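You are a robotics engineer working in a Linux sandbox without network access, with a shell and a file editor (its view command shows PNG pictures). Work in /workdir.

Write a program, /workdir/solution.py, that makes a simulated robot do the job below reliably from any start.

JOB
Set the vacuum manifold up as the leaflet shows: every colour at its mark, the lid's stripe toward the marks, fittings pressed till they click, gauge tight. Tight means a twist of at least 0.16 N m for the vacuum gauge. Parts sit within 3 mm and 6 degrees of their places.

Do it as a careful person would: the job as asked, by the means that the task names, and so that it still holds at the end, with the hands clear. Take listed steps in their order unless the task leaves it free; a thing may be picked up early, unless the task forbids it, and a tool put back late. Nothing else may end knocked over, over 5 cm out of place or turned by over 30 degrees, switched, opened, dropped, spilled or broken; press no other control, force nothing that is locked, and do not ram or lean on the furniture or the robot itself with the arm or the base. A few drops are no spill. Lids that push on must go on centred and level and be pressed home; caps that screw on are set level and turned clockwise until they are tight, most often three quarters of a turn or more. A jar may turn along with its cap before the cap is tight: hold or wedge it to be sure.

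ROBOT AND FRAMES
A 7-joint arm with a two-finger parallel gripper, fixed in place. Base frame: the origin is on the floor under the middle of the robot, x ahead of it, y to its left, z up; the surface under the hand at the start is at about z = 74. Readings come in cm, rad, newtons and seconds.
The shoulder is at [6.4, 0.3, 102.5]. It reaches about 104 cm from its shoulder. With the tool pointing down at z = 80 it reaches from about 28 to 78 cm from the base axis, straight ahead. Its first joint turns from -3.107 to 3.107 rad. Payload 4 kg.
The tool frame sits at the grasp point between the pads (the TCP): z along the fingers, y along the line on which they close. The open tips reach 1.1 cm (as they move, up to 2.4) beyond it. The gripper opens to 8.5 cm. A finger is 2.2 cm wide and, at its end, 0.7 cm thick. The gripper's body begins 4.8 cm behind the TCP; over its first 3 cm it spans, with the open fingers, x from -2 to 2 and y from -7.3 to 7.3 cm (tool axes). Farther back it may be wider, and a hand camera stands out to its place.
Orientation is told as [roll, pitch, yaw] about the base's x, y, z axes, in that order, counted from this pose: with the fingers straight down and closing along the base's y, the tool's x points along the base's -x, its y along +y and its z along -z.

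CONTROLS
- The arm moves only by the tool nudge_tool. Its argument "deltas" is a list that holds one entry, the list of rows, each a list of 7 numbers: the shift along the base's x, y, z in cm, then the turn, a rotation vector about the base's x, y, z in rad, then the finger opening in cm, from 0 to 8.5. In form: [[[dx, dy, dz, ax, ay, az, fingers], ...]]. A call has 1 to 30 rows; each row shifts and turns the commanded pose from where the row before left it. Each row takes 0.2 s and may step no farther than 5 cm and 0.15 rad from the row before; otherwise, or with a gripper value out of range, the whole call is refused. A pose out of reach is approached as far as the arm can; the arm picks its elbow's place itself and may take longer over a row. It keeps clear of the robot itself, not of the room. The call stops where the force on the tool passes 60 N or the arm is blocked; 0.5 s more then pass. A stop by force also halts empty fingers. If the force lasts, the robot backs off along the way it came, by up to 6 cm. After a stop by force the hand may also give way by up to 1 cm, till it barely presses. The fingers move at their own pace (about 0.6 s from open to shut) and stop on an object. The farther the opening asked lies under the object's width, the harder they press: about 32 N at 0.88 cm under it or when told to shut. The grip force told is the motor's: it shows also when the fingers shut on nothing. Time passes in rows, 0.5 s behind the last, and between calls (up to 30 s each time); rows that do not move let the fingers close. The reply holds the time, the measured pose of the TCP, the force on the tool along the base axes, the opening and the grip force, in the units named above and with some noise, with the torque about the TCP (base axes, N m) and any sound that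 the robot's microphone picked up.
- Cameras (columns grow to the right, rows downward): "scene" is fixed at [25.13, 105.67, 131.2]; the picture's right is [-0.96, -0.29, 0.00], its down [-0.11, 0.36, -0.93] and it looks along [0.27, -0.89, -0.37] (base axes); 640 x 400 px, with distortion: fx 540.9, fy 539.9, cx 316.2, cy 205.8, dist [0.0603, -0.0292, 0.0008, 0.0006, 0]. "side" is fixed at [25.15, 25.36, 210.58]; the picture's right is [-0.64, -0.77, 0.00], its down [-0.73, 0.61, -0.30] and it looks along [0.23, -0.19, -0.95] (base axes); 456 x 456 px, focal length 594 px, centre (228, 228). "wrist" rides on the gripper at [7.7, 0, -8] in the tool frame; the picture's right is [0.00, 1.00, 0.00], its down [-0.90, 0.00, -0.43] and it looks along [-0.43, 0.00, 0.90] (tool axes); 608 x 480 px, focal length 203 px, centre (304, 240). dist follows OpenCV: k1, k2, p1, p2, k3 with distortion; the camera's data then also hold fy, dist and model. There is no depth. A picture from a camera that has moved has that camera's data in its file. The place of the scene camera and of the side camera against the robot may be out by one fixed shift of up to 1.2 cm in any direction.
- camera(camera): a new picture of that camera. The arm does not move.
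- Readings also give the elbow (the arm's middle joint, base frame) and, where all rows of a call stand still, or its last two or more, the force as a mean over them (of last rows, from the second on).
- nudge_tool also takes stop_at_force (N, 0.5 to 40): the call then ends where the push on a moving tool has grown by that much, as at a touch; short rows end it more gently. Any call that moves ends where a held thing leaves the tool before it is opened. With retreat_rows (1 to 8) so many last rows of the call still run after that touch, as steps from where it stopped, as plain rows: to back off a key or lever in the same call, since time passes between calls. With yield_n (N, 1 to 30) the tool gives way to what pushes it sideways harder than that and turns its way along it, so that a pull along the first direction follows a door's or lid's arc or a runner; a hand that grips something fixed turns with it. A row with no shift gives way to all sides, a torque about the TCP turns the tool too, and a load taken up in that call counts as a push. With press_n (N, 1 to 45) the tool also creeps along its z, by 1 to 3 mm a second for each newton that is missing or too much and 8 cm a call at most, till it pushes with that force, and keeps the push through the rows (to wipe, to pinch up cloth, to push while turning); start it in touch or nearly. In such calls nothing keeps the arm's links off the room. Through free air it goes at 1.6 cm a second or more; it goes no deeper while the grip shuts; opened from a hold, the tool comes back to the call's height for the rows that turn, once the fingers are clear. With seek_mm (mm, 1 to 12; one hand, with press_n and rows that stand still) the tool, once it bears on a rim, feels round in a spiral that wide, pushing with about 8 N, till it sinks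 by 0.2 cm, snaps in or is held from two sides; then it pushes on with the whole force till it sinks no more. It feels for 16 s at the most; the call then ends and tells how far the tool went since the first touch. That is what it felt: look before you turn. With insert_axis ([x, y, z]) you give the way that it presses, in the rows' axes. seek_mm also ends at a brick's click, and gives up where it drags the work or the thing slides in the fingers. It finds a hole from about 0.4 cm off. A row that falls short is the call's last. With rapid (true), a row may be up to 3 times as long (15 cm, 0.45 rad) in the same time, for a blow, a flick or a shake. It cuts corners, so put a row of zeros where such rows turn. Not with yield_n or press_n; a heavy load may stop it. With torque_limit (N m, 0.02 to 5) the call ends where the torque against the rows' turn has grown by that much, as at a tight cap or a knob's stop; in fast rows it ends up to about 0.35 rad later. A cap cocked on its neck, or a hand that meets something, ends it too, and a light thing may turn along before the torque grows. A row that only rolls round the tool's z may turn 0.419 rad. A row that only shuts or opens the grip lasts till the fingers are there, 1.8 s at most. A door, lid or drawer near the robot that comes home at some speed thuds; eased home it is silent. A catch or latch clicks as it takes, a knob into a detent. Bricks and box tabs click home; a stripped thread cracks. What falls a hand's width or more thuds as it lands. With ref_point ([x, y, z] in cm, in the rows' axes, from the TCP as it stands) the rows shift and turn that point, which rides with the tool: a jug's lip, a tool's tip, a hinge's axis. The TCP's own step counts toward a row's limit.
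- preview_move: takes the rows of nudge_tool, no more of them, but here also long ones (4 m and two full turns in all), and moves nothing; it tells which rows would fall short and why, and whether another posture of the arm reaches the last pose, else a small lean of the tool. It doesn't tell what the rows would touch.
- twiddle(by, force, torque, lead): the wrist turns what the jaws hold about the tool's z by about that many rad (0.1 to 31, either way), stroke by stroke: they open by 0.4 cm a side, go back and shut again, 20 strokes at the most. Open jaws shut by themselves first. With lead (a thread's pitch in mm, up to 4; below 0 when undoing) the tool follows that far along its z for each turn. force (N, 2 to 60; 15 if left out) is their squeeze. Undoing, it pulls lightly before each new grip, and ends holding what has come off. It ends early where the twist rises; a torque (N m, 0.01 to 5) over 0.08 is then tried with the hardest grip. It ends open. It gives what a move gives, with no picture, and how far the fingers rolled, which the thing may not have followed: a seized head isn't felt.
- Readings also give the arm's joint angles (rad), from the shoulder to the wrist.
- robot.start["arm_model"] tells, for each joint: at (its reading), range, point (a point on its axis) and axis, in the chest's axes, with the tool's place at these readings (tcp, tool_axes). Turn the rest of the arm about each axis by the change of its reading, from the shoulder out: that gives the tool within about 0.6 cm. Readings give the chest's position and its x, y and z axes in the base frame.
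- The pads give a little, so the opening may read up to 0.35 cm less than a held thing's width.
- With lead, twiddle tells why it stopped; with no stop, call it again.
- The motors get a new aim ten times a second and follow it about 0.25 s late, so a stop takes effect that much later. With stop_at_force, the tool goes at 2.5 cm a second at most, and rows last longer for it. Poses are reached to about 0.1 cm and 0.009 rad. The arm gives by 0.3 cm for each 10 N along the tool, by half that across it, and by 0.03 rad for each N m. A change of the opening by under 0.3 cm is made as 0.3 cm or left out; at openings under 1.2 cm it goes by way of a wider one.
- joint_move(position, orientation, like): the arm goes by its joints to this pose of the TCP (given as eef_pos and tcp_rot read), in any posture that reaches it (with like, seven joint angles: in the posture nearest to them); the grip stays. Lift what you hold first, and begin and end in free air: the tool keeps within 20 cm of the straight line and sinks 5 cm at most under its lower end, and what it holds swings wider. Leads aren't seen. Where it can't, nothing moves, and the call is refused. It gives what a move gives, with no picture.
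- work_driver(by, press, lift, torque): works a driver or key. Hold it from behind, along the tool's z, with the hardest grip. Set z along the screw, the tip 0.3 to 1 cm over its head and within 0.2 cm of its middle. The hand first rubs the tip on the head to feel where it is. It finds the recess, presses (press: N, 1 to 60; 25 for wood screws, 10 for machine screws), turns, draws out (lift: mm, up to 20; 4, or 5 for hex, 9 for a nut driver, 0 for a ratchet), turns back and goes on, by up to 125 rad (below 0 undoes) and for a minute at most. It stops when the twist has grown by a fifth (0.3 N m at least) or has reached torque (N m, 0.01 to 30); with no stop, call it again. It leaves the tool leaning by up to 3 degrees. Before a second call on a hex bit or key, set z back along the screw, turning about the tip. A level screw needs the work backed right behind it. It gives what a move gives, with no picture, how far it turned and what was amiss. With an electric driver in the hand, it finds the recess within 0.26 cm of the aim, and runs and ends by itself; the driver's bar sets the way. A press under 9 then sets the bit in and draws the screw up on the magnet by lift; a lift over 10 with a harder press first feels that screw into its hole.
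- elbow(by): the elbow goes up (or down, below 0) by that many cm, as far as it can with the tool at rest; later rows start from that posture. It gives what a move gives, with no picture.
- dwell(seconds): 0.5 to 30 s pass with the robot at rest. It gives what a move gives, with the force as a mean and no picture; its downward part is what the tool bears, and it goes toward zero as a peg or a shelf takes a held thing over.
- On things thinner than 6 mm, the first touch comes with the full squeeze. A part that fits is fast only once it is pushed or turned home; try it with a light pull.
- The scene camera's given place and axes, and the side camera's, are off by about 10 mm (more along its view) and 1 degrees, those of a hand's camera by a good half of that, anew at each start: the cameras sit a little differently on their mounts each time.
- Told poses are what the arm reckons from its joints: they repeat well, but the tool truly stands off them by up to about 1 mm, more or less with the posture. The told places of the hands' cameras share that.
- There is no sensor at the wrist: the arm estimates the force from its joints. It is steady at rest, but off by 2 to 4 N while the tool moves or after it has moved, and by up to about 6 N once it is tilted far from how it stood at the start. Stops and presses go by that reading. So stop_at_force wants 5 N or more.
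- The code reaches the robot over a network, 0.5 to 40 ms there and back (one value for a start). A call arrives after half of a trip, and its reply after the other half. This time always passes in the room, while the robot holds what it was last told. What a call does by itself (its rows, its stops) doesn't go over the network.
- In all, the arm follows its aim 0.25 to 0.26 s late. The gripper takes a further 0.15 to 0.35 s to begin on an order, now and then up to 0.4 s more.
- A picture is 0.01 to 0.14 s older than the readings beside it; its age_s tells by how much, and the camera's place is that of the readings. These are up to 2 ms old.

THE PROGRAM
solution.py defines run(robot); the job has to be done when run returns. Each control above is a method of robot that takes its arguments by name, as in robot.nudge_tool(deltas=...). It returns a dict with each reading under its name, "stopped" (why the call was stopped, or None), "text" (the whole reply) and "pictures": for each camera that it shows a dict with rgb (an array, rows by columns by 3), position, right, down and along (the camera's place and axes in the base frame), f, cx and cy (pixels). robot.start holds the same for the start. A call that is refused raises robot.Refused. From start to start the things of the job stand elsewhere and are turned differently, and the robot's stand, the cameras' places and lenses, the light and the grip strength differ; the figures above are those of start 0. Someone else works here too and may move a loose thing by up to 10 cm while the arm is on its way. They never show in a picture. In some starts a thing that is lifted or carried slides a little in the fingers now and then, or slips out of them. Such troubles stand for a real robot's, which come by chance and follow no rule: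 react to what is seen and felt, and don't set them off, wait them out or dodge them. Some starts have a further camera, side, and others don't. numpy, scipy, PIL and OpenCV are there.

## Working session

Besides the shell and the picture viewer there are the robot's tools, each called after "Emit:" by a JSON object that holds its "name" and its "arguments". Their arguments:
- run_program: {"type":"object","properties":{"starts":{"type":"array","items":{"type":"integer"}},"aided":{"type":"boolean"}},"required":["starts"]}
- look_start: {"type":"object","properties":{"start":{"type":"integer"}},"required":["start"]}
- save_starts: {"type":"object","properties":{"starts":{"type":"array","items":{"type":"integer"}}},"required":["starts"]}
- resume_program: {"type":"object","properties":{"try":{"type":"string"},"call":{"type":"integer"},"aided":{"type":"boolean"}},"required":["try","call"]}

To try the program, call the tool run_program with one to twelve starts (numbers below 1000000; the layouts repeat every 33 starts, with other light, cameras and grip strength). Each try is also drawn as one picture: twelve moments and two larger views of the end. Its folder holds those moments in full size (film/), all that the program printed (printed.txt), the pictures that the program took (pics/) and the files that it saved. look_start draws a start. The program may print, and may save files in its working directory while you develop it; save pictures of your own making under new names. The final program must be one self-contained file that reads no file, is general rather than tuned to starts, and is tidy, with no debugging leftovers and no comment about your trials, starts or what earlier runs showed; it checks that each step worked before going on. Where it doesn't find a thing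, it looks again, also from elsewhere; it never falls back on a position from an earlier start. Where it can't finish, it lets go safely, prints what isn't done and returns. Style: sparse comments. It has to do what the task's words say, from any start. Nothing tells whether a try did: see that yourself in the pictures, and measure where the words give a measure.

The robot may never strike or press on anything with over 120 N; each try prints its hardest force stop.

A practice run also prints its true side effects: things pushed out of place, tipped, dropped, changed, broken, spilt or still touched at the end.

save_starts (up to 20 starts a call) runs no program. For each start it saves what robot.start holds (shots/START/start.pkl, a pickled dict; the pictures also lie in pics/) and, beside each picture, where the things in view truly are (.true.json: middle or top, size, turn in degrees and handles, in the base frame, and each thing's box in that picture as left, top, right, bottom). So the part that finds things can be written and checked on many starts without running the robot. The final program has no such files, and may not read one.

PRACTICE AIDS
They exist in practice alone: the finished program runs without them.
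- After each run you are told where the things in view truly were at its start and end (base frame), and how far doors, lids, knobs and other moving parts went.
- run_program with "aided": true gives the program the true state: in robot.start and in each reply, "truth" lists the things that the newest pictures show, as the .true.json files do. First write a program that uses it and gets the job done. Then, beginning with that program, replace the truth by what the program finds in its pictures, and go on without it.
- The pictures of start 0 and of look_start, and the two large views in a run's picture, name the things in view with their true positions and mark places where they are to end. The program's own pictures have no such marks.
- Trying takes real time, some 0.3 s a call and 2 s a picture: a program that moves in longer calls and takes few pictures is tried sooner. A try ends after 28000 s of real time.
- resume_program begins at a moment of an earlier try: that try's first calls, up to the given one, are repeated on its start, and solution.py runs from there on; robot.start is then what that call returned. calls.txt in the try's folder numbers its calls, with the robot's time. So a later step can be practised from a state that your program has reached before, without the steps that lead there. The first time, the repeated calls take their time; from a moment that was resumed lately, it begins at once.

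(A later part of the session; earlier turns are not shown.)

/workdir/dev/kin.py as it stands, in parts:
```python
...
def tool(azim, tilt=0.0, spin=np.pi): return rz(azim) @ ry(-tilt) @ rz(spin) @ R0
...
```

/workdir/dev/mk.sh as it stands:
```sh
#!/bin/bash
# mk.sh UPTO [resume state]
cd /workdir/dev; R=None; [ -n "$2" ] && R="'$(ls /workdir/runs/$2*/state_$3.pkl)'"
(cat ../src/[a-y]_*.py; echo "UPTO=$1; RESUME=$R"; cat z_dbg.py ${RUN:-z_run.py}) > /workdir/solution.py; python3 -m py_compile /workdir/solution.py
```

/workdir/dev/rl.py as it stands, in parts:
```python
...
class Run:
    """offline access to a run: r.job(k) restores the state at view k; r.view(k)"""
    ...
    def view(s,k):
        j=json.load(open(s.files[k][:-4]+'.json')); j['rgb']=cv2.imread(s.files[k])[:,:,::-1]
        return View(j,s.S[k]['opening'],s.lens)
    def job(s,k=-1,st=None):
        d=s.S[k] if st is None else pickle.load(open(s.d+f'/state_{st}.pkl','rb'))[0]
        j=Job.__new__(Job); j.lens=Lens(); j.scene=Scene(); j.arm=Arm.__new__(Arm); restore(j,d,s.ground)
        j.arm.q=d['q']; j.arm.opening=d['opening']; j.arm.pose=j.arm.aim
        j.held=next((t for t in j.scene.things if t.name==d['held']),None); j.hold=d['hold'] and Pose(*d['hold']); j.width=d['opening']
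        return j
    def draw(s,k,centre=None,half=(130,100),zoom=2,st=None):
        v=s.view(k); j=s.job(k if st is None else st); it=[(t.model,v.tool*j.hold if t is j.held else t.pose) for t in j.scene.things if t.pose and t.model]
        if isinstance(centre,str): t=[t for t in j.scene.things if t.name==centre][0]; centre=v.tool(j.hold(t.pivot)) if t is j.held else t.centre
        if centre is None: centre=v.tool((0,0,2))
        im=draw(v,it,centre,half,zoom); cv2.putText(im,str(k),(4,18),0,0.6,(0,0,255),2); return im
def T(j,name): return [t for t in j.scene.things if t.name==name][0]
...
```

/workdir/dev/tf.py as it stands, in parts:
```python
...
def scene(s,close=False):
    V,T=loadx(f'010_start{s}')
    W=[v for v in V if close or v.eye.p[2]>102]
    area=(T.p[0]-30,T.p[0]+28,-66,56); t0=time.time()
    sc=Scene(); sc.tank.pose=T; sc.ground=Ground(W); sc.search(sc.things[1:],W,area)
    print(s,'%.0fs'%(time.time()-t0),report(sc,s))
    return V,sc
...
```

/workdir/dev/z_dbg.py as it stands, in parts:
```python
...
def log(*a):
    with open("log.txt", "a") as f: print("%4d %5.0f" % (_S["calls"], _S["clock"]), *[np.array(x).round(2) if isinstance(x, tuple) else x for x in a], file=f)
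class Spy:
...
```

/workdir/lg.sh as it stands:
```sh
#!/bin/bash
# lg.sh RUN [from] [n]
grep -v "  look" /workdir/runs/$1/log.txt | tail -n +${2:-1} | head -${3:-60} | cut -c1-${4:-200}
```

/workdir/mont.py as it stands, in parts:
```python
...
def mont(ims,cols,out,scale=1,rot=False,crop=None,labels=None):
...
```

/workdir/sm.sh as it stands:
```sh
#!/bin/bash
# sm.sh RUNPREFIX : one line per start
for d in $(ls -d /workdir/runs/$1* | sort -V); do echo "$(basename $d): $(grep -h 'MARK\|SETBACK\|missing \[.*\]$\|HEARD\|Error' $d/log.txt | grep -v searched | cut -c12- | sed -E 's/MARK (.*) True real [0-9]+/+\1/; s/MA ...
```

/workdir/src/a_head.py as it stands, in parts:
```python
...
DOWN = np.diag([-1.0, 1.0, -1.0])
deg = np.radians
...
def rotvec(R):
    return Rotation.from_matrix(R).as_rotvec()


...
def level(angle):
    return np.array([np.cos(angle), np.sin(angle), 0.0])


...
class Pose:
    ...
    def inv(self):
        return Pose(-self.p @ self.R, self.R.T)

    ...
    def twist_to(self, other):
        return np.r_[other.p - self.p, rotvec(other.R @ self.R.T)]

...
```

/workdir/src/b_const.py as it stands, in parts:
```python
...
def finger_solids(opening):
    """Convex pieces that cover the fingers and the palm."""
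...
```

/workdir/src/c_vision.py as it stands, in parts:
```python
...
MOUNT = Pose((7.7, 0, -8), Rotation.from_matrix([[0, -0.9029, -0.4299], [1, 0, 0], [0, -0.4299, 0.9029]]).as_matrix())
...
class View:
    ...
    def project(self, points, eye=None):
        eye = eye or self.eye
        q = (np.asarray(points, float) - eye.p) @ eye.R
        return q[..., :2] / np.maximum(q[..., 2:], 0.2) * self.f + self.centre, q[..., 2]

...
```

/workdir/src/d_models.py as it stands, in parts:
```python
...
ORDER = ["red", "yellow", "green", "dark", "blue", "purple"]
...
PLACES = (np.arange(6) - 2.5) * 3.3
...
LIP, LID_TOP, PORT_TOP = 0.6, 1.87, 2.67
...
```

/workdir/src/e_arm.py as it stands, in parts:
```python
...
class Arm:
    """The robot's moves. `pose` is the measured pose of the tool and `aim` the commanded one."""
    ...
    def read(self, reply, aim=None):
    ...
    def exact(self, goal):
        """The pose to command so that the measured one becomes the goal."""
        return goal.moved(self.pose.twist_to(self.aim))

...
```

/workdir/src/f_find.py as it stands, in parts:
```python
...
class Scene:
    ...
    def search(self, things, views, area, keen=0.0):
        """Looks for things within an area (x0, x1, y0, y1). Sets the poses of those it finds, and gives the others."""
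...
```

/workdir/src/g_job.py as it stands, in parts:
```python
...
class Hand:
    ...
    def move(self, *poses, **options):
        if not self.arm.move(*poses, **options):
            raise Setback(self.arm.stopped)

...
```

```bash
cd /workdir; ./sm.sh 027; ./lg.sh 027_start7 1 150 170
```

```text
027_start7: ~snap ~pop ~snap +redS ~snap ~pop ~snap +yS !it does not go in 4x!not found FAIL(gS) 6x!no grip FAIL(bS) 6x!no grip FAIL(pS) 6x!not found FAIL(plug) 6x!no grip FAIL(redC) !it slides in the fingers ~thud ~snap +yC 'NoneType' object is not callable  [3651s]
 310     0 red stopcock attempt 0
 314   663   refit parts tray 0.54 1300 [-0.1  -0.08 -0.  ]
 314   663   refit purple column 0.64 247 [-0.15 -0.1   0.23]
 314   663   refit red stopcock 0.52 163 [-0.26  0.08  0.03]
 314   663   refit green stopcock 0.73 207 [ 0.01 -0.04 -0.09]
 314   663   searched ['red stopcock'] missing []
 314   663   at [50.59 22.16 75.46] [ 0. -0.  1.] yaw 179.4 merit 0.52 seat [62.65 11.96 85.57]
 314   663   grip cost 0.12 open 2.25 lean 0 [0.   0.   4.77] axis [ 0.  0. -1.] tried 1
 318   671   last look 0.78 51, all 0.63 [ 0.04  0.01 -0.02]
 320   673   at grip [-0.07  0.05  0.01] [ 0.4  0.1 -0.1] None
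 321   674   shut 1.12 of 1.15 34.5 [0.8 0.  0.2] None
 324   676   hold firm 0.21 33 [ 0.02 -0.02  0.01  0.    0.   -0.    0.01] slid 0.58 [ 0.05 -0.02  0.12 -0.    0.   -0.   -0.01]
 326   679   hold firm 0.65 34 [-0.   -0.01  0.   -0.   -0.    0.   -0.01] slid 0.64 [-0.04 -0.    0.05 -0.    0.    0.   -0.01]
 326   679   sight tank 0.48 103 [-0.02 -0.01  0.  ]
 326   679   sight lid 0.70 304 [0.17 0.11 0.06]
 326   679   hover error [ 0.11  0.21 -1.16 -0.    0.    0.  ]
 328   680   hold firm 0.60 34 [ 0.    0.01  0.   -0.    0.    0.   -0.  ] slid 0.60 [-0.04  0.01  0.05 -0.    0.01  0.    0.  ]
 328   680   sight tank 0.58 94 [-0.08  0.   -0.01]
 328   680   sight lid 0.63 298 [ 0.03 -0.02  0.05]
 328   680   hover error [-0.09 -0.11  0.05 -0.    0.   -0.  ]
 330   682   over [-0.03 -0.04  1.18] tilt [-0.1 -0. ] F [-0.8  0.9  1.2]
 331   684   lowered [ 0.05 -0.05 -0.1 ] tilt [-0.1 -0. ] F [-0.7 -1.   0.9] False
 335   688 red stopcock attempt 1
 340   692   refit red stopcock 0.73 214 [0.02 0.02 0.17]
 340   692   at [62.71 12.01 85.63] [-0. -0.  1.] yaw 168.5 merit 0.73 seat [62.74 12.04 85.56]
 344   696   last look 0.71 53, all 0.71 [-0.  0. -0.]
 346   698   at grip [ 0.04 -0.01  0.02] [-2.2 -1.2  1.1] None
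 347   699   shut 1.05 of 1.15 35.1 [-2.2 -1.4  1.1] None
 347   699   turn 16.4
 349   700   hold firm 0.28 32 [ 0.02 -0.04  0.01  0.    0.    0.    0.  ] slid 0.60 [ 0.05 -0.02  0.11 -0.    0.    0.   -0.01]
 349   700   turn 0.6
 350   702   push 15 {} {'stopped': None}
 350   702   pressed 15 [ 0.01  0.09 -0.09] tilt [-0.5  0.2] F [-6.3 -1.7 15. ]
 351   704   HEARD snap
 351   704   push 24 {} {'stopped': None, 'heard': 'snap'}
 351   704   pressed 24 [ 0.    0.12 -0.2 ] tilt [-0.8 -0. ] F [-7.7 -1.7 23.8]
 352   706   push 4.1 {} {'stopped': None}
 352   706   eased [ 0.    0.08 -0.2 ] tilt [-0.7  0.1] F [-0.2 -0.6  3.7]
 356   710 red stopcock attempt 2
 361   714   refit red stopcock 0.63 177 [-0.1   0.06  0.23]
 361   714   at [62.7  12.11 85.59] [0. 0. 1.] yaw 179.0 merit 0.63 seat [62.74 12.04 85.56]
 365   718   last look 0.71 52, all 0.66 [ 0.    0.   -0.02]
 367   720   at grip [ 0.02  0.03 -0.02] [-2.6 -1.1  2. ] None
 368   721   shut 1.08 of 1.15 34.4 [-1.8 -3.9  0.6] None
 368   721   turn 6.1
 369   722   HEARD pop
 370   722   hold firm 0.15 31 [ 0.01  0.01  0.   -0.    0.    0.   -0.01] slid 0.64 [ 0.06 -0.03  0.14  0.   -0.   -0.    0.01]
 370   722   turn -0.6
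 371   723   HEARD snap
 374   726 red stopcock attempt 3
 379   729   refit red stopcock 0.69 200 [-0.05  0.09  0.03]
 379   729   at [62.7  12.16 85.45] [-0. -0.  1.] yaw -178.2 merit 0.69 seat [62.74 12.04 85.56]
 379   729 MARK red stopcock True real 506
 379   729 yellow stopcock attempt 0
 383   733   refit parts tray 0.61 49 [ 0.17  0.1  -0.  ]
 383   733   refit yellow stopcock 0.77 224 [ 0.04 -0.06 -0.11]
 383   733   at [40.44 29.35 74.6 ] [ 0.19  0.98 -0.01] yaw 169.4 merit 0.77 seat [63.04  8.76 85.56]
 383   733   grip cost 1.09 open 2.25 lean 37 [-0.79  1.99  3.55] axis [ 0.8  0.  -0.6] tried 1
 387   738   last look 0.67 70, all 0.67 [-0.01  0.    0.01]
 389   740   at grip [ 0.04 -0.07 -0.02] [ 0.1 -1.1  2.7] None
 390   742   shut 1.05 of 1.15 34.9 [-0.6 -0.2  2.2] None
 393   744   hold firm 0.60 27 [-0.   -0.02  0.    0.    0.   -0.   -0.  ] slid 0.58 [-0.04 -0.01  0.05  0.    0.   -0.    0.  ]
 395   749   hold firm 0.35 26 [ 0.    0.02  0.   -0.    0.    0.    0.  ] slid 0.36 [ 0.01  0.    0.05  0.   -0.01  0.   -0.  ]
 395   749   sight tank 0.87 23 [-0.08 -0.03  0.13]
 395   749   sight lid 0.84 57 [-0.09  0.07 -0.01]
 395   749   hover error [-0.07  0.08 -1.14  0.    0.   -0.  ]
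 397   751   over [-0.01  0.02  1.21] tilt [ 0.  -0.1] F [-1.3 -1.6  0.9]
 398   753   lowered [-0.02  0.02  0.89] tilt [ 0.  -0.2] F [0.9 0.4 0.1] True
 399   761   push 6 {'seek_mm': 2.0} {'stopped': 'stopped in row 2: it sank and bears again, or is held from two sides; the commanded pose is now the measured one', 'the 
 399   761   sought [0.2  0.06 0.21] tilt [-0.6 -0.1] F [ 1.1 -0.3  0. ]
 403   765 yellow stopcock attempt 1
 408   770   refit yellow stopcock 0.64 207 [ 0.04  0.17 -0.16]
 408   770   at [63.05  8.8  85.61] [-0.  0.  1.] yaw 125.8 merit 0.64 seat [62.95  8.82 85.56]
 412   775   last look 0.69 56, all 0.63 [-0.01 -0.01  0.01]
 414   777   at grip [0.04 0.04 0.02] [-1.2 -1.3  0.8] None
 415   778   shut 1.08 of 1.15 35.0 [-1.  -1.8  0.9] None
 415   778   turn 60.1
 417   781   hold firm 0.38 33 [ 0.02 -0.03  0.01  0.    0.    0.   -0.  ] slid 0.55 [ 0.04 -0.02  0.1  -0.   -0.01 -0.    0.01]
 417   781   turn -0.8
 418   783   push 15 {} {'stopped': None}
 418   783   pressed 15 [ 0.04  0.26 -0.07] tilt [0.2 0.2] F [-5.4 -3.9 14.5]
 419   785   HEARD snap
 419   785   push 24 {} {'stopped': None, 'heard': 'snap'}
 419   785   pressed 24 [ 0.04  0.26 -0.17] tilt [-0.2 -0. ] F [-6.6 -3.5 24.8]
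 420   787   push 3.9 {} {'stopped': None}
 420   787   eased [ 0.05  0.26 -0.17] tilt [-0.   0.1] F [-0.2 -2.8  3.6]
 424   792 yellow stopcock attempt 2
 429   795   refit yellow stopcock 0.56 237 [-0.07  0.01  0.14]
 429   795   at [63.14  8.81 85.53] [-0.  0.  1.] yaw -170.2 merit 0.56 seat [62.95  8.82 85.56]
 433   799   last look 0.63 51, all 0.58 [-0.    0.    0.01]
 435   801   at grip [-0.02 -0.09  0.03] [-0.7 -0.6  0.9] None
 436   802   shut 1.12 of 1.15 34.7 [-0.5 -2.4  0.3] None
 436   802   turn -4.7
 438   803   hold firm 0.51 33 [ 0.01 -0.03  0.01  0.    0.   -0.    0.  ] slid 0.55 [ 0.01 -0.03  0.08  0.   -0.01 -0.   -0.  ]
 438   803   turn -0.1
 442   807 yellow stopcock attempt 3
 447   811   refit yellow stopcock 0.66 202 [-0.08  0.04 -0.02]
 447   811   at [63.09  8.79 85.51] [-0. -0.  1.] yaw -170.3 merit 0.66 seat [62.95  8.82 85.56]
 451   815   last look 0.62 52, all 0.64 [-0.01  0.    0.02]
 453   817   at grip [0.   0.02 0.05] [-1.1 -1.  -0.9] None
 454   818   shut 1.12 of 1.15 34.9 [-0.5 -2.9 -1.3] None
 454   818   turn -4.4
 455   819   HEARD pop
 456   819   hold firm 0.36 32 [ 0.02 -0.03  0.01  0.    0.    0.   -0.  ] slid 0.53 [ 0.03 -0.01  0.1   0.   -0.    0.   -0.  ]
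 456   819   turn -0.2
 457   820   HEARD snap
 460   823 yellow stopcock attempt 4
 465   827   refit yellow stopcock 0.63 206 [-0.02  0.06  0.09]
 465   827   at [63.08  8.84 85.51] [0. 0. 1.] yaw -174.7 merit 0.63 seat [62.95  8.82 85.56]
 465   827 MARK yellow stopcock True real 609
 465   827 green stopcock attempt 0
 469   831   refit parts tray 0.48 396 [ 0.1   0.01 -0.  ]
 469   831   refit purple column 0.74 229 [ 0.17  0.08 -0.2 ]
 469   831   refit green stopcock 0.74 197 [ 0.1  -0.02  0.1 ]
 469   831   at [46.49 22.51 75.86] [ 0.31  0.95 -0.07] yaw 163.5 merit 0.74 seat [63.25  5.54 85.56]
 469   831   grip cost 1.54 open 1.50 lean 34 [-0.79  2.18  3.2 ] axis [ 0.87  0.   -0.5 ] tried 1
 473   836   last look 0.64 70, all 0.62 [-0.05  0.02 -0.  ]
 475   840   at grip [-0.05 -0.05 -0.04] [ 1.6 -0.1  2.5] None
 476   842   shut 1.15 of 1.15 34.8 [ 1.5 -0.1  2.5] None
 479   844   hold firm 0.32 29 [-0.01 -0.   -0.   -0.    0.   -0.    0.  ] slid 0.51 [-0.04 -0.    0.07  0.    0.06  0.    0.  ]
 481   849   hold firm 0.32 30 [ 0.    0.01  0.   -0.   -0.    0.   -0.01] slid 0.12 [ 0.11  0.01  0.11 -0.    0.06 -0.    0.03]
 481   849   sight tank 0.96 27 [-0.07  0.01 -0.02]
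 481   849   sight lid 0.83 85 [ 0.08  0.04 -0.11]
 481   849   hover error [ 0.03  0.02 -1.13  0.   -0.   -0.  ]
 483   851   over [-0.05  0.12  1.2 ] tilt [-0.3 -0. ] F [ 0.6 -1.1 -1.9]
 484   853   lowered [-0.03  0.1   0.82] tilt [-0.5 -0.2] F [ 1.6 -2.6 -1.5] True
 485   859   push 6 {'seek_mm': 2.0} {'stopped': 'stopped in row 2: it sank and bears again, or is held from two sides; the commanded pose is now the measured one', 'the 
 485   859   sought [-0.74  0.2   0.05] tilt [-0.4 -0.4] F [-0.4  0.  -1. ]
 487   860   hold firm 0.36 28 [-0.   -0.01 -0.    0.   -0.   -0.   -0.  ] slid 0.20 [ 0.18 -0.01  0.2   0.    0.13 -0.    0.02]
 487   860   sight tank 0.85 18 [-0.07  0.02 -0.03]
 487   860   sight lid 0.77 76 [-0.02 -0.    0.08]
 487   860   hover error [-0.12 -0.76 -0.34 -0.01  0.01  0.  ]
 489   861   hold firm 0.36 28 [-0.  0. -0.  0. -0.  0. -0.] slid 0.19 [ 0.17 -0.01  0.2   0.    0.12 -0.    0.02]
 489   861   sight tank 0.96 29 [-0.07  0.    0.01]
 489   861   sight lid 0.77 88 [-0.01 -0.02 -0.03]
 489   861   hover error [-0.02 -0.    0.02 -0.    0.    0.  ]
 491   863   over [-0.06 -0.03  1.16] tilt [ 0.5 -0.1] F [-0.4 -1.  -1. ]
 492   865   lowered [0.   0.01 0.85] tilt [ 0.2 -0.2] F [ 1.3 -2.1  0.7] True
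 493   871   push 6 {'seek_mm': 2.5} {'stopped': 'stopped in row 2: it sank and bears again, or is held from two sides; the commanded pose is now the measured one', 'the 
 493   871   sought [-0.65  0.12  0.06] tilt [-0.1 -0.5] F [ 1.1 -1.1  0.6]
 495   872   hold firm 0.35 27 [ 0.01 -0.    0.    0.   -0.   -0.    0.01] slid 0.18 [ 0.03 -0.01  0.03 -0.   -0.01 -0.   -0.  ]
 495   872   sight tank 0.85 20 [-0.07  0.01  0.01]
 495   872   sight lid 0.79 77 [-0.05  0.02  0.06]
 495   872   hover error [-0.18 -0.69 -0.37 -0.01  0.    0.  ]
 497   873   hold firm 0.36 27 [ 0.01  0.    0.    0.   -0.    0.    0.01] slid 0.19 [ 0.05 -0.01  0.04 -0.   -0.   -0.   -0.  ]
 497   873   sight tank 0.95 32 [-0.05  0.01  0.1 ]
 497   873   sight lid 0.78 87 [ 0.02 -0.02 -0.01]
 497   873   hover error [ 0.02  0.02  0.02  0.   -0.    0.  ]
 499   875   over [ 0.   -0.03  1.22] tilt [ 0.3 -0.3] F [-0.6 -1.5 -0.9]
 500   877   lowered [-0.01 -0.02  0.84] tilt [ 0.3 -0.3] F [ 0.5 -0.9 -1.1] True
```

```bash
cd /workdir; ./lg.sh 027_start7 151 75 150; grep -n "look" runs/027_start7/log.txt | awk '$2>=470 && $2<=512' | grep -v last | cut -c1-40 | tr '\n' ';'
```

```text
 501   882   push 6 {'seek_mm': 3.0} {'stopped': 'stopped in row 2: it sank and bears again, or is held from two sides; the commanded pose is now the 
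 501   882   sought [-0.59  0.09  0.02] tilt [-0.1 -0.5] F [-1.2 -1.  -0.3]
 503   884   hold firm 0.32 27 [ 0.01 -0.01  0.    0.   -0.   -0.    0.02] slid 0.18 [ 0.07  0.01  0.05 -0.   -0.01  0.   -0.01]
 503   884   sight tank 0.88 21 [-0.07  0.02 -0.03]
 503   884   sight lid 0.81 81 [-0.02 -0.01  0.03]
 503   884   hover error [-0.09 -0.65 -0.42 -0.01  0.    0.  ]
 505   885   hold firm 0.35 26 [ 0.01  0.    0.    0.   -0.    0.    0.01] slid 0.17 [ 0.07 -0.    0.05 -0.   -0.01 -0.   -0.01]
 505   885   sight tank 0.96 32 [-0.06  0.01 -0.02]
 505   885   sight lid 0.78 88 [ 0.02  0.02 -0.05]
 505   885   hover error [-0.05  0.02  0.03  0.   -0.   -0.  ]
 507   886   over [-0.07 -0.07  1.22] tilt [ 0.4 -0.2] F [ 1.1 -1.2 -2.1]
 508   888   lowered [-0.02 -0.08  0.85] tilt [ 0.3 -0.3] F [ 0.3 -0.5 -1.3] True
 509   894   push 6 {'seek_mm': 3.5} {'stopped': 'stopped in row 2: it sank and bears again, or is held from two sides; the commanded pose is now the 
 509   894   sought [-0.55 -0.06  0.05] tilt [-0.1 -0.5] F [-1.1 -1.3  0.5]
 510   895   SETBACK it does not go in
 520   910 green stopcock attempt 1
 525   916   refit parts tray 0.56 366 [-0.09  0.02 -0.  ]
 525   916   refit purple column 0.76 375 [-0.1   0.06  0.17]
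 525   916   refit green stopcock 0.72 207 [-0.01  0.02 -0.09]
 525   916   at [46.48 22.53 75.8 ] [ 0.27  0.96 -0.04] yaw 165.2 merit 0.72 seat [63.26  5.56 85.56]
 525   916   grip cost 1.50 open 1.50 lean 40 [-0.75  2.14  3.38] axis [ 0.8  0.  -0.6] tried 1
 529   920   last look 0.61 70, all 0.64 [-0.05  0.02 -0.03]
 531   923   at grip [ 0.08 -0.02 -0.04] [0.  0.7 2.2] None
 532   924   shut 1.05 of 1.15 34.1 [1.1 0.9 3.3] None
 535   926   hold firm 0.50 31 [ 0.   -0.02  0.    0.    0.   -0.   -0.01] slid 0.54 [-0.06 -0.02  0.04  0.    0.02 -0.    0.01]
 537   931   hold firm 0.34 30 [-0.    0.02 -0.   -0.   -0.    0.    0.  ] slid 0.20 [ 0.15  0.02  0.16 -0.    0.06  0.   -0.  ]
 537   931   sight tank 0.91 44 [-0.06  0.01 -0.04]
 537   931   sight lid 0.80 119 [ 0.03 -0.03 -0.2 ]
 537   931   hover error [ 0.04 -0.04 -1.18  0.   -0.   -0.  ]
 539   933   over [ 0.   -0.02  1.32] tilt [-0.3 -0.1] F [ 1.2 -0.7 -2.4]
 540   935   lowered [0.05 0.03 0.96] tilt [-0.3 -0.1] F [ 0.8 -1.3 -0.3] True
 541   939   push 6 {'seek_mm': 2.0} {'stopped': 'stopped in row 2: it sank and bears again, or is held from two sides; the commanded pose is now the 
 541   939   sought [0.23 0.07 0.28] tilt [-1.1 -0.4] F [-0.7 -1.2  0.6]
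 545   943 green stopcock attempt 2
 550   951   refit green stopcock 0.47 192 [ 0.03  0.13 -0.13]
 550   951   searched ['green stopcock'] missing ['green stopcock']
 578   980   tank 0.66 [ 0.03 -0.03  0.  ]
 606  1025   tank 0.65 [ 0.05 -0.04 -0.  ]
 634  1065   tank 0.68 [ 0.04 -0.01  0.  ]
 662  1104   tank 0.67 [ 0.03 -0.07 -0.  ]
 691  1155   tank 0.66 [-0.02 -0.05 -0.  ]
 719  1198   tank 0.66 [-0.   -0.09  0.  ]
 719  1198   SETBACK not found
 721  1213 green stopcock attempt 3
 749  1244   tank 0.70 [ 0.03 -0.06  0.  ]
 777  1290   tank 0.62 [ 0.07 -0.05  0.  ]
 805  1331   tank 0.69 [ 0.03 -0.03 -0.  ]
 833  1374   tank 0.68 [ 0.04 -0.06  0.  ]
 861  1417   tank 0.65 [ 0.02 -0.04  0.  ]
 889  1461   tank 0.69 [ 0.02 -0.06 -0.  ]
 889  1461   SETBACK not found
 891  1473 green stopcock attempt 4
 919  1501   tank 0.68 [ 0.03 -0.06  0.  ]
 947  1544   tank 0.68 [ 0.01 -0.06 -0.  ]
 975  1582   tank 0.70 [ 0.01 -0.07  0.  ]
1003  1624   tank 0.72 [ 0.02 -0.03 -0.  ]
1031  1660   tank 0.66 [ 0.   -0.06  0.  ]
1059  1699   tank 0.70 [ 0.02 -0.05 -0.  ]
1059  1699   SETBACK not found
1061  1710 green stopcock attempt 5
1089  1742   tank 0.69 [ 0.02 -0.08  0.  ]
1117  1784   tank 0.69 [ 0.04 -0.07 -0.  ]
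1145  1824   tank 0.71 [ 0.04 -0.05  0.  ]
1173  1866   tank 0.67 [ 0.01 -0.07 -0.  ]
1201  1907   tank 0.72 [ 0.01 -0.07  0.  ]
1229  1946   tank 0.68 [ 0.06 -0.08 -0.  ]
1229  1946   SETBACK not found
1231  1957 MARK green stopcock False real 1710
1231  1957 blue stopcock attempt 0
1235  1961   refit parts tray 0.60 300 [-0.09 -0.01 -0.  ]
1235  1961   refit green column 0.64 400 [-0.12 -0.1  -0.17]
1235  1961   refit blue stopcock 0.66 273 [-0.07 -0.12 -0.16]
1235  1961   searched ['green stopcock'] missing ['green stopcock']
1235  1961   at [63.41 31.3  75.63] [-0.73 -0.69 -0.02] yaw -46.2 merit 0.66 seat [63.79 -1.04 85.56]
1235  1961   SETBACK no grip
154: 473   836   look 37;158: 479   844   look 38;160: 481   849   look 39;169: 487   860   look 40;174: 489   861   look 41;183: 495   872   look 42;188: 497   873   look 43;197: 503   884   look 44;202: 505   885   look 45;
```

```bash
cd /workdir; grep "look [0-9]" runs/027_start7/log.txt | awk '$1>=390 && $1<=552 {printf "%s:%s ",$1,$4}'; cd dev; python3 rl.py 027_start7 4 4 38 "green stopcock" 38:39 39:40 40:41 41:42 44:45 45:45 51 52
```

```text
393:19 395:20 406:21 408:22 412:23 412:look 417:24 427:25 429:26 433:27 433:look 438:28 445:29 447:30 451:31 451:look 456:32 463:33 465:34 467:35 469:36 473:37 473:look 479:38 481:39 487:40 489:41 495:42 497:43 503:44 505:45 523:46 525:47 529:48 529:look 535:49 537:50 548:51 550:52 552:53 
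```

View /workdir/v/a.png

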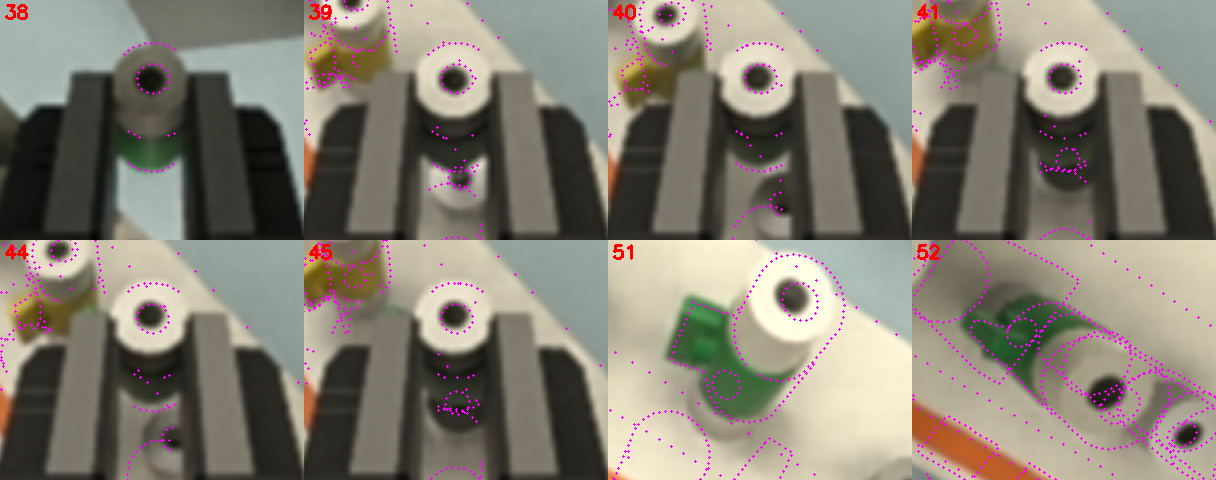

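```bash
cd /workdir/dev; cat > t.py <<'E'
from rl import *
r=Run('027_start7')
ims=[]
for k,st,name in ((37,38,'green stopcock'),(38,39,'green stopcock'),(39,40,'green stopcock'),(49,50,'green stopcock'),(50,50,'green stopcock'),(19,20,'yellow stopcock'),(20,20,'yellow stopcock'),(18,18,'yellow stopcock')):
    v=r.view(k); j=r.job(st); t=T(j,name)
    v.rgb=np.clip(v.rgb,0,1)**0.55
    pose=v.tool*j.hold if j.held is t and k!=37 else t.pose
    if j.held: print(k,j.hold.p,j.hold.R[:,2],j.hold.R[:,0])
    ims.append(draw(v,[(t.model,pose)],pose(t.pivot),(25,25),6))
mont(ims,4,'../v/a.png')
E
python3 t.py; grep -n "^39[89]\|^48[45]\|^54[01]" ../runs/027_start7/replies.txt | cut -c1-700
```

```text
37 [-1.55 -0.    3.56] [ 0.86  0.   -0.5 ] [ 0.19 -0.93  0.33]
38 [-1.48 -0.    3.71] [ 0.83  0.   -0.56] [ 0.21 -0.93  0.31]
39 [-1.48  0.    3.71] [ 0.83  0.   -0.55] [ 0.21 -0.92  0.32]
49 [-1.29 -0.02  4.  ] [ 0.8 -0.  -0.6] [ 0.22 -0.93  0.29]
50 [-1.29 -0.02  4.  ] [ 0.8 -0.  -0.6] [ 0.22 -0.93  0.29]
19 [-1.47 -0.02  3.85] [ 0.8 -0.  -0.6] [ 0.21 -0.94  0.28]
20 [-1.47 -0.02  3.85] [ 0.8 -0.  -0.6] [ 0.21 -0.94  0.28]
88:398 nudge_tool {'stop_at_force': 5} 12 clock: 752.7 | eef_pos: [61.75, 7.02, 89.94] | tcp_rot: [-0.004, 0.927, -2.164] | force: [0.9, 0.4, 0.1] | torque: [0.15, 0.3, 0.02] | opening: 1.05 | gripper_force: 34.8 | joint angles: [-0.799, 0.857, -0.764, 1.85, -0.857, 0.445, 2.061] | elbow: [27.49, -23.1, 130.3] | joints allow a turn about the tool's z of: [5.411, -2.793] | chest position: [0.01, -0.02, 102.47] | chest axes: [[1.0, 0.0, 0.0], [0.0, 1.0, 0.0], [0.0, 0.0, 1.0]] | stopped in row 8: the force on the tool changed by as much as was asked; the commanded pose now lies on the row's line, as far along as the tool got
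89:399 nudge_tool {'press_n': 6.0, 'insert_axis': [0, 0, -1], 'seek_mm': 2.0} 2 clock: 760.9 | eef_pos: [61.79, 6.8, 89.25] | tcp_rot: [0.014, 0.931, -2.138] | force: [1.1, -0.3, 0.0] | mean force: [-0.11, -0.82, 3.73] | torque: [0.16, 0.16, -0.1] | opening: 1.05 | gripper_force: 35.1 | joint angles: [-0.812, 0.885, -0.775, 1.845, -0.838, 0.438, 2.079] | elbow: [27.7, -23.91, 129.5] | joints allow a turn about the tool's z of: [5.411, -2.793] | the tool went since the first touch: [0.03, -0.23, -0.68] | chest position: [0.01, -0.02, 102.47] | chest axes: [[1.0, 0.0, 0.0], [0.0, 1.0, 0.0], [0.0, 0.0, 1.0]] | stopped in row 2: it sank and bears again, or is held from two sides; the commanded p
174:484 nudge_tool {'stop_at_force': 5} 12 clock: 852.8 | eef_pos: [62.15, 3.7, 89.65] | tcp_rot: [0.012, 0.991, -2.138] | force: [1.6, -2.6, -1.5] | torque: [0.57, 0.21, 0.21] | opening: 1.12 | gripper_force: 34.9 | joint angles: [-0.365, 0.752, 0.061, 1.827, -1.393, 1.035, 2.482] | elbow: [32.69, -10.8, 133.19] | joints allow a turn about the tool's z of: [5.411, -0.524] | chest position: [0.01, -0.01, 102.48] | chest axes: [[1.0, 0.0, 0.0], [0.0, 1.0, 0.0], [0.0, 0.0, 1.0]] | stopped in row 8: the force on the tool changed by as much as was asked; the commanded pose now lies on the row's line, as far along as the tool got
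175:485 nudge_tool {'press_n': 6.0, 'insert_axis': [0, 0, -1], 'seek_mm': 2.0} 2 clock: 858.9 | eef_pos: [62.18, 4.42, 88.88] | tcp_rot: [0.005, 0.993, -2.152] | force: [-0.4, 0.0, -1.0] | mean force: [0.06, -1.81, 3.08] | torque: [0.27, 0.07, -0.12] | opening: 1.08 | gripper_force: 35.3 | joint angles: [-0.36, 0.764, 0.047, 1.845, -1.422, 1.014, 2.508] | elbow: [33.1, -10.8, 132.81] | joints allow a turn about the tool's z of: [5.585, -0.524] | the tool went since the first touch: [-0.01, 0.73, -0.78] | chest position: [0.01, -0.01, 102.48] | chest axes: [[1.0, 0.0, 0.0], [0.0, 1.0, 0.0], [0.0, 0.0, 1.0]] | stopped in row 2: it sank and bears again, or is held from two sides; the commanded 
230:540 nudge_tool {'stop_at_force': 5} 12 clock: 935.1 | eef_pos: [61.43, 3.86, 89.93] | tcp_rot: [0.004, 0.935, -2.41] | force: [0.8, -1.3, -0.3] | torque: [0.38, 0.1, 0.06] | opening: 1.05 | gripper_force: 34.5 | joint angles: [-0.585, 0.67, -0.354, 2.039, -1.653, 0.579, 2.599] | elbow: [27.3, -14.81, 135.61] | joints allow a turn about the tool's z of: [6.283, -0.349] | chest position: [0.01, -0.01, 102.48] | chest axes: [[1.0, 0.0, 0.0], [0.0, 1.0, 0.0], [0.0, 0.0, 1.0]] | stopped in row 7: the force on the tool changed by as much as was asked; the commanded pose now lies on the row's line, as far along as the tool got
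231:541 nudge_tool {'press_n': 6.0, 'insert_axis': [0, 0, -1], 'seek_mm': 2.0} 2 clock: 939.4 | eef_pos: [61.44, 3.66, 89.22] | tcp_rot: [0.012, 0.949, -2.401] | force: [-0.7, -1.2, 0.6] | mean force: [-0.37, -1.17, 3.56] | torque: [0.19, 0.09, -0.11] | opening: 1.05 | gripper_force: 35.3 | joint angles: [-0.59, 0.696, -0.346, 2.044, -1.695, 0.6, 2.667] | elbow: [27.9, -15.4, 134.9] | joints allow a turn about the tool's z of: [6.283, -0.349] | the tool went since the first touch: [0.01, -0.23, -0.69] | chest position: [0.01, -0.01, 102.48] | chest axes: [[1.0, 0.0, 0.0], [0.0, 1.0, 0.0], [0.0, 0.0, 1.0]] | stopped in row 2: it sank and bears again, or is held from two sides; the commanded p
```

View /workdir/v/a.png

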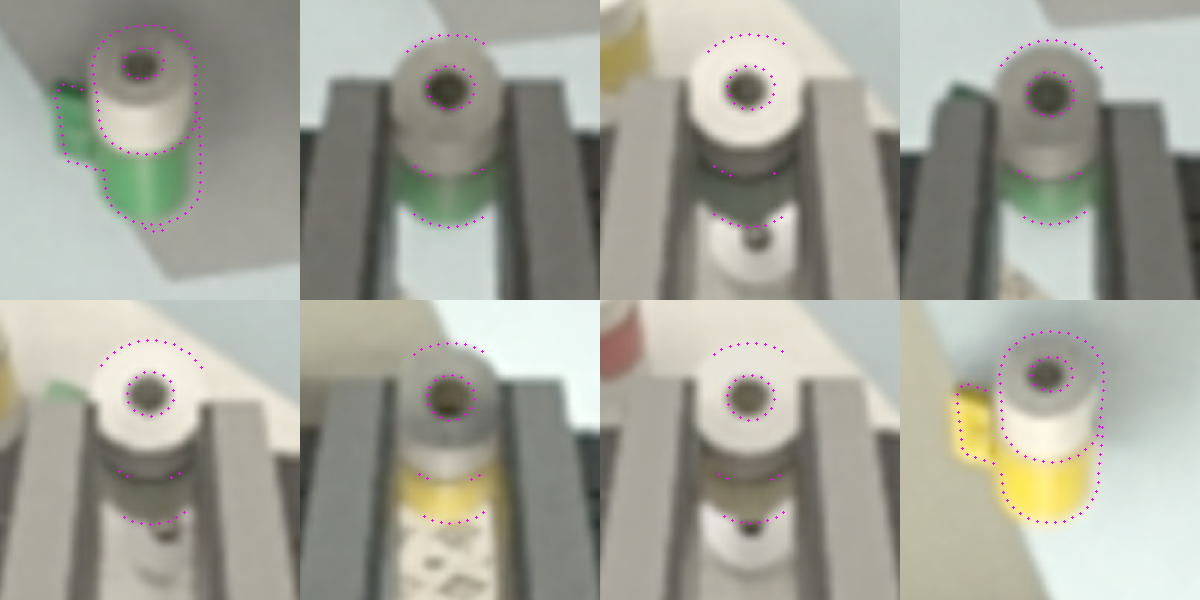

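```bash
cd /workdir/dev; cat > r_probe.py <<'E'
def run(robot):
    arm = Arm(Spy(robot)); arm.grip = 0.0
    base = arm.pose; ex, ey = level(deg(-85)), level(deg(5))
    base = base + 0.05 * ex + -0.12 * ey
    for dy in (0.2, 0.1, 0, -0.1, -0.2):
        row = []
        for dx in (-0.2, -0.1, 0, 0.1, 0.2, 0.3):
            goal = base + dx * ex + dy * ey
            arm.move(Pose(np.r_[arm.pose.p[:2], base.p[2]], base.R), step=0.4); arm.move(goal); arm.move(arm.exact(goal))
            f0 = arm.force; p0 = arm.pose.p
            arm.move(arm.aim + -1.0 * Z, step=0.12, stop_at_force=5)
            d = arm.pose.p - base.p
            row.append("(%.2f %.2f) %.2f%s" % (d @ ex, d @ ey, d[2], "*" if arm.stopped else " "))
        log(" | ".join(row))
E
RUN=r_probe.py ./mk.sh 0; sed -n '480,486p' ../runs/027_start7/calls.txt
```

```text
480 848.8 s nudge_tool
481 848.8 s camera
482 850.0 s nudge_tool
483 850.7 s nudge_tool
484 852.8 s nudge_tool
485 858.9 s nudge_tool
486 860.2 s nudge_tool
```

Emit:
{"name": "resume_program", "arguments": {"try": "027_start7", "call": 483}}

```text
start 7: the program ran to its end; ended at 979 s after 120 calls; force stops 0; side effects: cock green is still touched; picture: runs/028_start7/film.png
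truly, at the start (base frame, cm): manifold tank middle [63.6, 0.6, 79.1], turned -84.0 degrees; collection rack middle [71.4, -31.2, 79.0], turned -92.0 degrees; manifold lid middle [60.0, -32.4, 76.4], turned -101.0 degrees; red collection tube middle [66.7, 34.7, 79.2], turned -90.0 degrees; yellow collection tube middle [66.7, 22.1, 79.2], turned -90.0 degrees; green collection tube middle [66.7, 30.5, 79.2], turned -90.0 degrees; blue collection tube middle [66.7, 38.9, 79.2], turned -90.0 degrees; purple collection tube middle [66.7, 26.3, 79.2], turned -90.0 degrees; red stopcock middle [50.4, 22.1, 77.1], turned -90.0 degrees; red filter column middle [63.3, 37.8, 75.9], turned -29.0 degrees; yellow stopcock middle [40.5, 30.9, 74.5], turned 169.0 degrees; yellow filter column middle [47.7, 37.4, 75.9], turned -9.0 degrees; green stopcock middle [46.7, 24.0, 75.6], turned 163.0 degrees; green filter column middle [63.2, 24.3, 75.9], turned -164.0 degrees; blanking plug middle [52.3, -22.3, 75.7], turned -100.0 degrees; blue stopcock middle [62.5, 30.0, 75.6], turned -47.0 degrees
truly, at the end (base frame, cm): manifold tank middle [63.5, 0.6, 79.1], turned -85.0 degrees; collection rack middle [63.4, 3.9, 79.3], turned -85.0 degrees; manifold lid middle [63.5, 3.7, 84.9], turned -85.0 degrees; red collection tube middle [62.5, 12.2, 79.5], turned -130.0 degrees; yellow collection tube middle [62.9, 8.9, 79.5], turned 66.0 degrees; green collection tube middle [63.2, 5.6, 79.5], turned -174.0 degrees; blue collection tube middle [63.8, -1.0, 79.5], turned -55.0 degrees; purple collection tube middle [64.1, -4.2, 79.5], turned 96.0 degrees; red stopcock middle [62.4, 12.0, 87.1], turned -89.0 degrees; red filter column middle [63.3, 37.8, 75.9], turned -27.0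 degrees; yellow stopcock middle [62.7, 8.7, 87.1], turned -83.0 degrees; yellow filter column middle [47.7, 37.4, 75.9], turned -9.0 degrees; green stopcock middle [62.9, 5.5, 87.9], turned -146.0 degrees; green filter column middle [63.2, 24.3, 75.9], turned -164.0 degrees; blanking plug middle [52.3, -22.5, 75.7], turned -91.0 degrees; blue stopcock middle [62.5, 30.0, 75.6], turned -47.0 degrees
```

```bash
cd /workdir; cat runs/028*/log.txt
```

```text
  24   876 (-0.13 0.18) -0.39* | (-0.05 0.27) -0.40* | (0.00 0.16) -0.40* | (0.04 0.17) -0.37* | (0.28 0.23) -0.39* | (0.27 0.20) -0.39*
  48   902 (-0.18 0.04) -0.37* | (-0.07 0.14) -0.39* | (0.09 0.03) -0.36* | (0.12 0.12) -0.98  | (0.20 0.12) -0.98  | (0.30 0.07) -0.91 
  72   928 (-0.13 0.02) -0.38* | (-0.02 -0.05) -0.38* | (0.04 0.06) -0.36* | (0.14 0.01) -0.39* | (0.25 0.06) -1.03  | (0.30 0.05) -0.91 
  96   954 (-0.23 -0.14) -0.36* | (-0.09 -0.15) -0.39* | (-0.03 -0.09) -0.40* | (0.09 -0.07) -0.36* | (0.25 -0.08) -0.41* | (0.23 -0.08) -0.39*
 120   979 (-0.17 -0.16) -0.37* | (-0.03 -0.23) -0.36* | (0.06 -0.14) -0.35* | (0.07 -0.17) -0.39* | (0.22 -0.15) -0.38* | (0.34 -0.24) -0.37*
```

```bash
cd /workdir/dev; cat > t.py <<'E'
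from rl import *
r=Run('027_start7')
print(r.lens.mount.p, np.degrees(rotvec(MOUNT.R.T@r.lens.mount.R)))
ims=[]
for k,st in ((39,40),(41,42),(45,45),(20,20),(4,5)):
    v=r.view(k); j=r.job(st); t=j.held or T(j,'red stopcock')
    hold=j.hold or r.job(k).hold
    pose=v.tool*hold
    x=PLACES[ORDER.index(t.colour)]
    port=j.scene.lid.pose((x,0,PORT_TOP))
    print(k,'top',v.project(pose((0,0,3.2)))[0],'tip',v.project(pose((0,0,0)))[0],'port',v.project(port)[0],'port in tool',v.tool.inv()(port),'tip in tool',hold.p,'tool y',v.tool.R[:,1])
    v.rgb=np.clip(v.rgb,0,1)**0.55
    im=draw(v,[],pose(t.pivot),(50,50),4)
    c=v.project(pose(t.pivot))[0]
    for s in finger_solids(v.opening+0.06)[0:6:5]:
        uv=(v.project(v.tool(s))[0]-c+50)*4
        cv2.polylines(im,[cv2.convexHull(uv.astype(np.int32))],True,(0,255,255),1)
    for p in (port,pose((0,0,0)),pose((0,0,3.2))): cv2.circle(im,tuple(((v.project(p)[0]-c+50)*4).round().astype(int)),2,(255,0,255),-1)
    ims.append(im)
mont(ims,3,'../v/a.png')
E
python3 t.py
```

```text
[ 7.5  -0.04 -8.12] [ 0.   -0.31 -0.04]
39 top [305.34 263.22] tip [305.14 281.6 ] port [305.97 288.07] port in tool [-2.81  0.07  4.64] tip in tool [-1.48  0.    3.71] tool y [ 0.84 -0.55 -0.  ]
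41 top [305.24 263.24] tip [305.06 281.63] port [306.03 283.56] port in tool [-1.84  0.07  3.95] tip in tool [-1.48 -0.    3.71] tool y [ 0.83 -0.55 -0.  ]
45 top [305.1  262.92] tip [304.95 281.4 ] port [305.23 284.04] port in tool [-1.89  0.01  3.96] tip in tool [-1.47 -0.01  3.72] tool y [ 0.84 -0.55  0.  ]
20 top [304.93 264.9 ] tip [304.85 280.39] port [306.   285.55] port in tool [-2.73  0.08  4.85] tip in tool [-1.47 -0.02  3.85] tool y [ 0.83 -0.56  0.  ]
4 top [304.63 280.83] tip [304.71 254.25] port [302.56 242.56] port in tool [ 0.26 -0.2   6.52] tip in tool [ 0.1  -0.03  4.9 ] tool y [-0.18 -0.98 -0.01]
```

View /workdir/v/a.png

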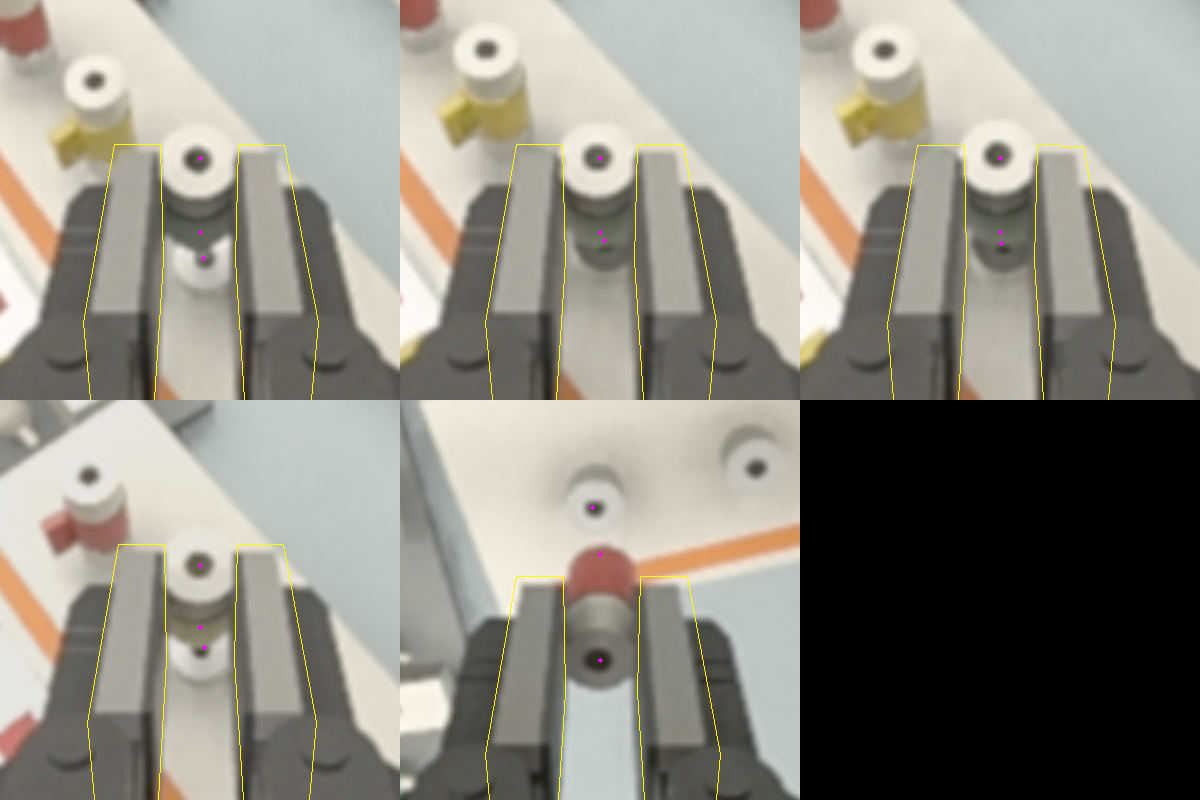

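```bash
cd /workdir/dev; cat > t.py <<'E'
from rl import *
import re
r=Run('027_start7')
L={int(l.split()[0]):l for l in open(r.d+'/replies.txt')}
for k in (4,19,20,37,39,40,41,42,43,45,50):
    v=r.view(k); c=r.S[k]['calls']
    for cc in (c-1,):
        p=eval(re.search(r'eef_pos: (\[.*?\])',L[cc]).group(1)); a=eval(re.search(r'tcp_rot: (\[.*?\])',L[cc]).group(1))
        P=Pose(p,Rotation.from_euler('xyz',a).as_matrix()@DOWN)
        print(k,cc,P.twist_to(v.tool)*[1,1,1,57.3,57.3,57.3], 'aim',Pose(*r.S[k]['aim']).twist_to(v.tool)*[1,1,1,57.3,57.3,57.3])
print(L[481][:300])
print(open(r.files[39][:-4]+'.json').read())
E
python3 t.py; sed -n '/^48[0-4] /p' ../runs/027_start7/replies.txt | cut -c1-330
```

```text
4 325 [-0.09  0.06  0.02  0.02 -0.07 -0.08] aim [-0.06 -0.07  0.02  0.26 -0.1   0.01]
19 392 [-0.09  0.05 -0.    0.02 -0.01 -0.13] aim [-0.12 -0.   -0.    0.07  0.12  0.13]
20 394 [-0.08  0.03  0.01  0.08 -0.09 -0.12] aim [-0.1   0.02  0.01 -0.16 -0.14  0.34]
37 472 [-0.11  0.06  0.05 -0.01 -0.08 -0.06] aim [-0.1   0.09 -0.   -0.03 -0.33 -0.21]
39 480 [-0.06  0.03  0.03  0.01 -0.07 -0.12] aim [-0.02  0.06  0.02  0.    0.07 -0.58]
40 486 [-0.08  0.04  0.04  0.04 -0.02 -0.01] aim [-0.12  0.04  0.03 -0.03 -0.13 -0.08]
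41 488 [-0.09  0.03 -0.    0.04 -0.06 -0.05] aim [-0.12  0.   -0.04  0.2  -0.17 -0.11]
42 494 [-0.07  0.06  0.02  0.06 -0.1  -0.09] aim [-0.01  0.1   0.04  0.04 -0.12 -0.02]
43 496 [-0.06  0.05  0.05  0.04 -0.09 -0.09] aim [ 0.    0.06  0.06 -0.15  0.06 -0.  ]
45 504 [-0.07  0.05  0.06 -0.01 -0.02 -0.03] aim [ 0.04  0.08  0.11 -0.16  0.14  0.05]
50 536 [-0.08  0.06  0.02  0.08 -0.04 -0.03] aim [-0.14  0.1   0.06 -0.01  0.05  0.12]
481 camera {'camera': 'wrist'} 0 taken

{"position": [60.7, 1.71, 102.1], "right": [0.8355, -0.5494, -0.0002], "down": [-0.472, -0.7178, -0.5119], "along": [0.2811, 0.4278, -0.8591], "f": 202.7, "cx": 304.0, "cy": 240.0, "age_s": 0.038}
480 nudge_tool {} 23 clock: 848.8 | eef_pos: [62.06, 3.66, 91.22] | tcp_rot: [-0.002, 0.981, -2.152] | force: [-0.2, 0.6, -3.0] | torque: [0.28, -0.08, -0.06] | opening: 1.12 | gripper_force: 35.0 | joint angles: [-0.368, 0.716, 0.054, 1.819, -1.353, 1.031, 2.417] | elbow: [31.61, -10.41, 134.21] | joints allow a turn about the 
481 camera {'camera': 'wrist'} 0 taken
482 nudge_tool {} 3 clock: 850.0 | eef_pos: [62.05, 3.68, 90.1] | tcp_rot: [0.0, 0.979, -2.15] | force: [0.3, -0.8, -1.5] | torque: [0.52, 0.15, 0.07] | opening: 1.12 | gripper_force: 34.7 | joint angles: [-0.37, 0.738, 0.049, 1.822, -1.368, 1.023, 2.449] | elbow: [32.21, -10.81, 133.61] | joints allow a turn about the tool's z 
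483 nudge_tool {} 1 clock: 850.7 | eef_pos: [62.17, 3.74, 90.05] | tcp_rot: [0.009, 0.986, -2.143] | force: [0.6, -1.1, -1.9] | torque: [0.48, 0.14, 0.14] | opening: 1.12 | gripper_force: 34.8 | joint angles: [-0.374, 0.742, 0.045, 1.826, -1.377, 1.025, 2.463] | elbow: [32.31, -10.9, 133.51] | joints allow a turn about the tool'
484 nudge_tool {'stop_at_force': 5} 12 clock: 852.8 | eef_pos: [62.15, 3.7, 89.65] | tcp_rot: [0.012, 0.991, -2.138] | force: [1.6, -2.6, -1.5] | torque: [0.57, 0.21, 0.21] | opening: 1.12 | gripper_force: 34.9 | joint angles: [-0.365, 0.752, 0.061, 1.827, -1.393, 1.035, 2.482] | elbow: [32.69, -10.8, 133.19] | joints allow a tu
```

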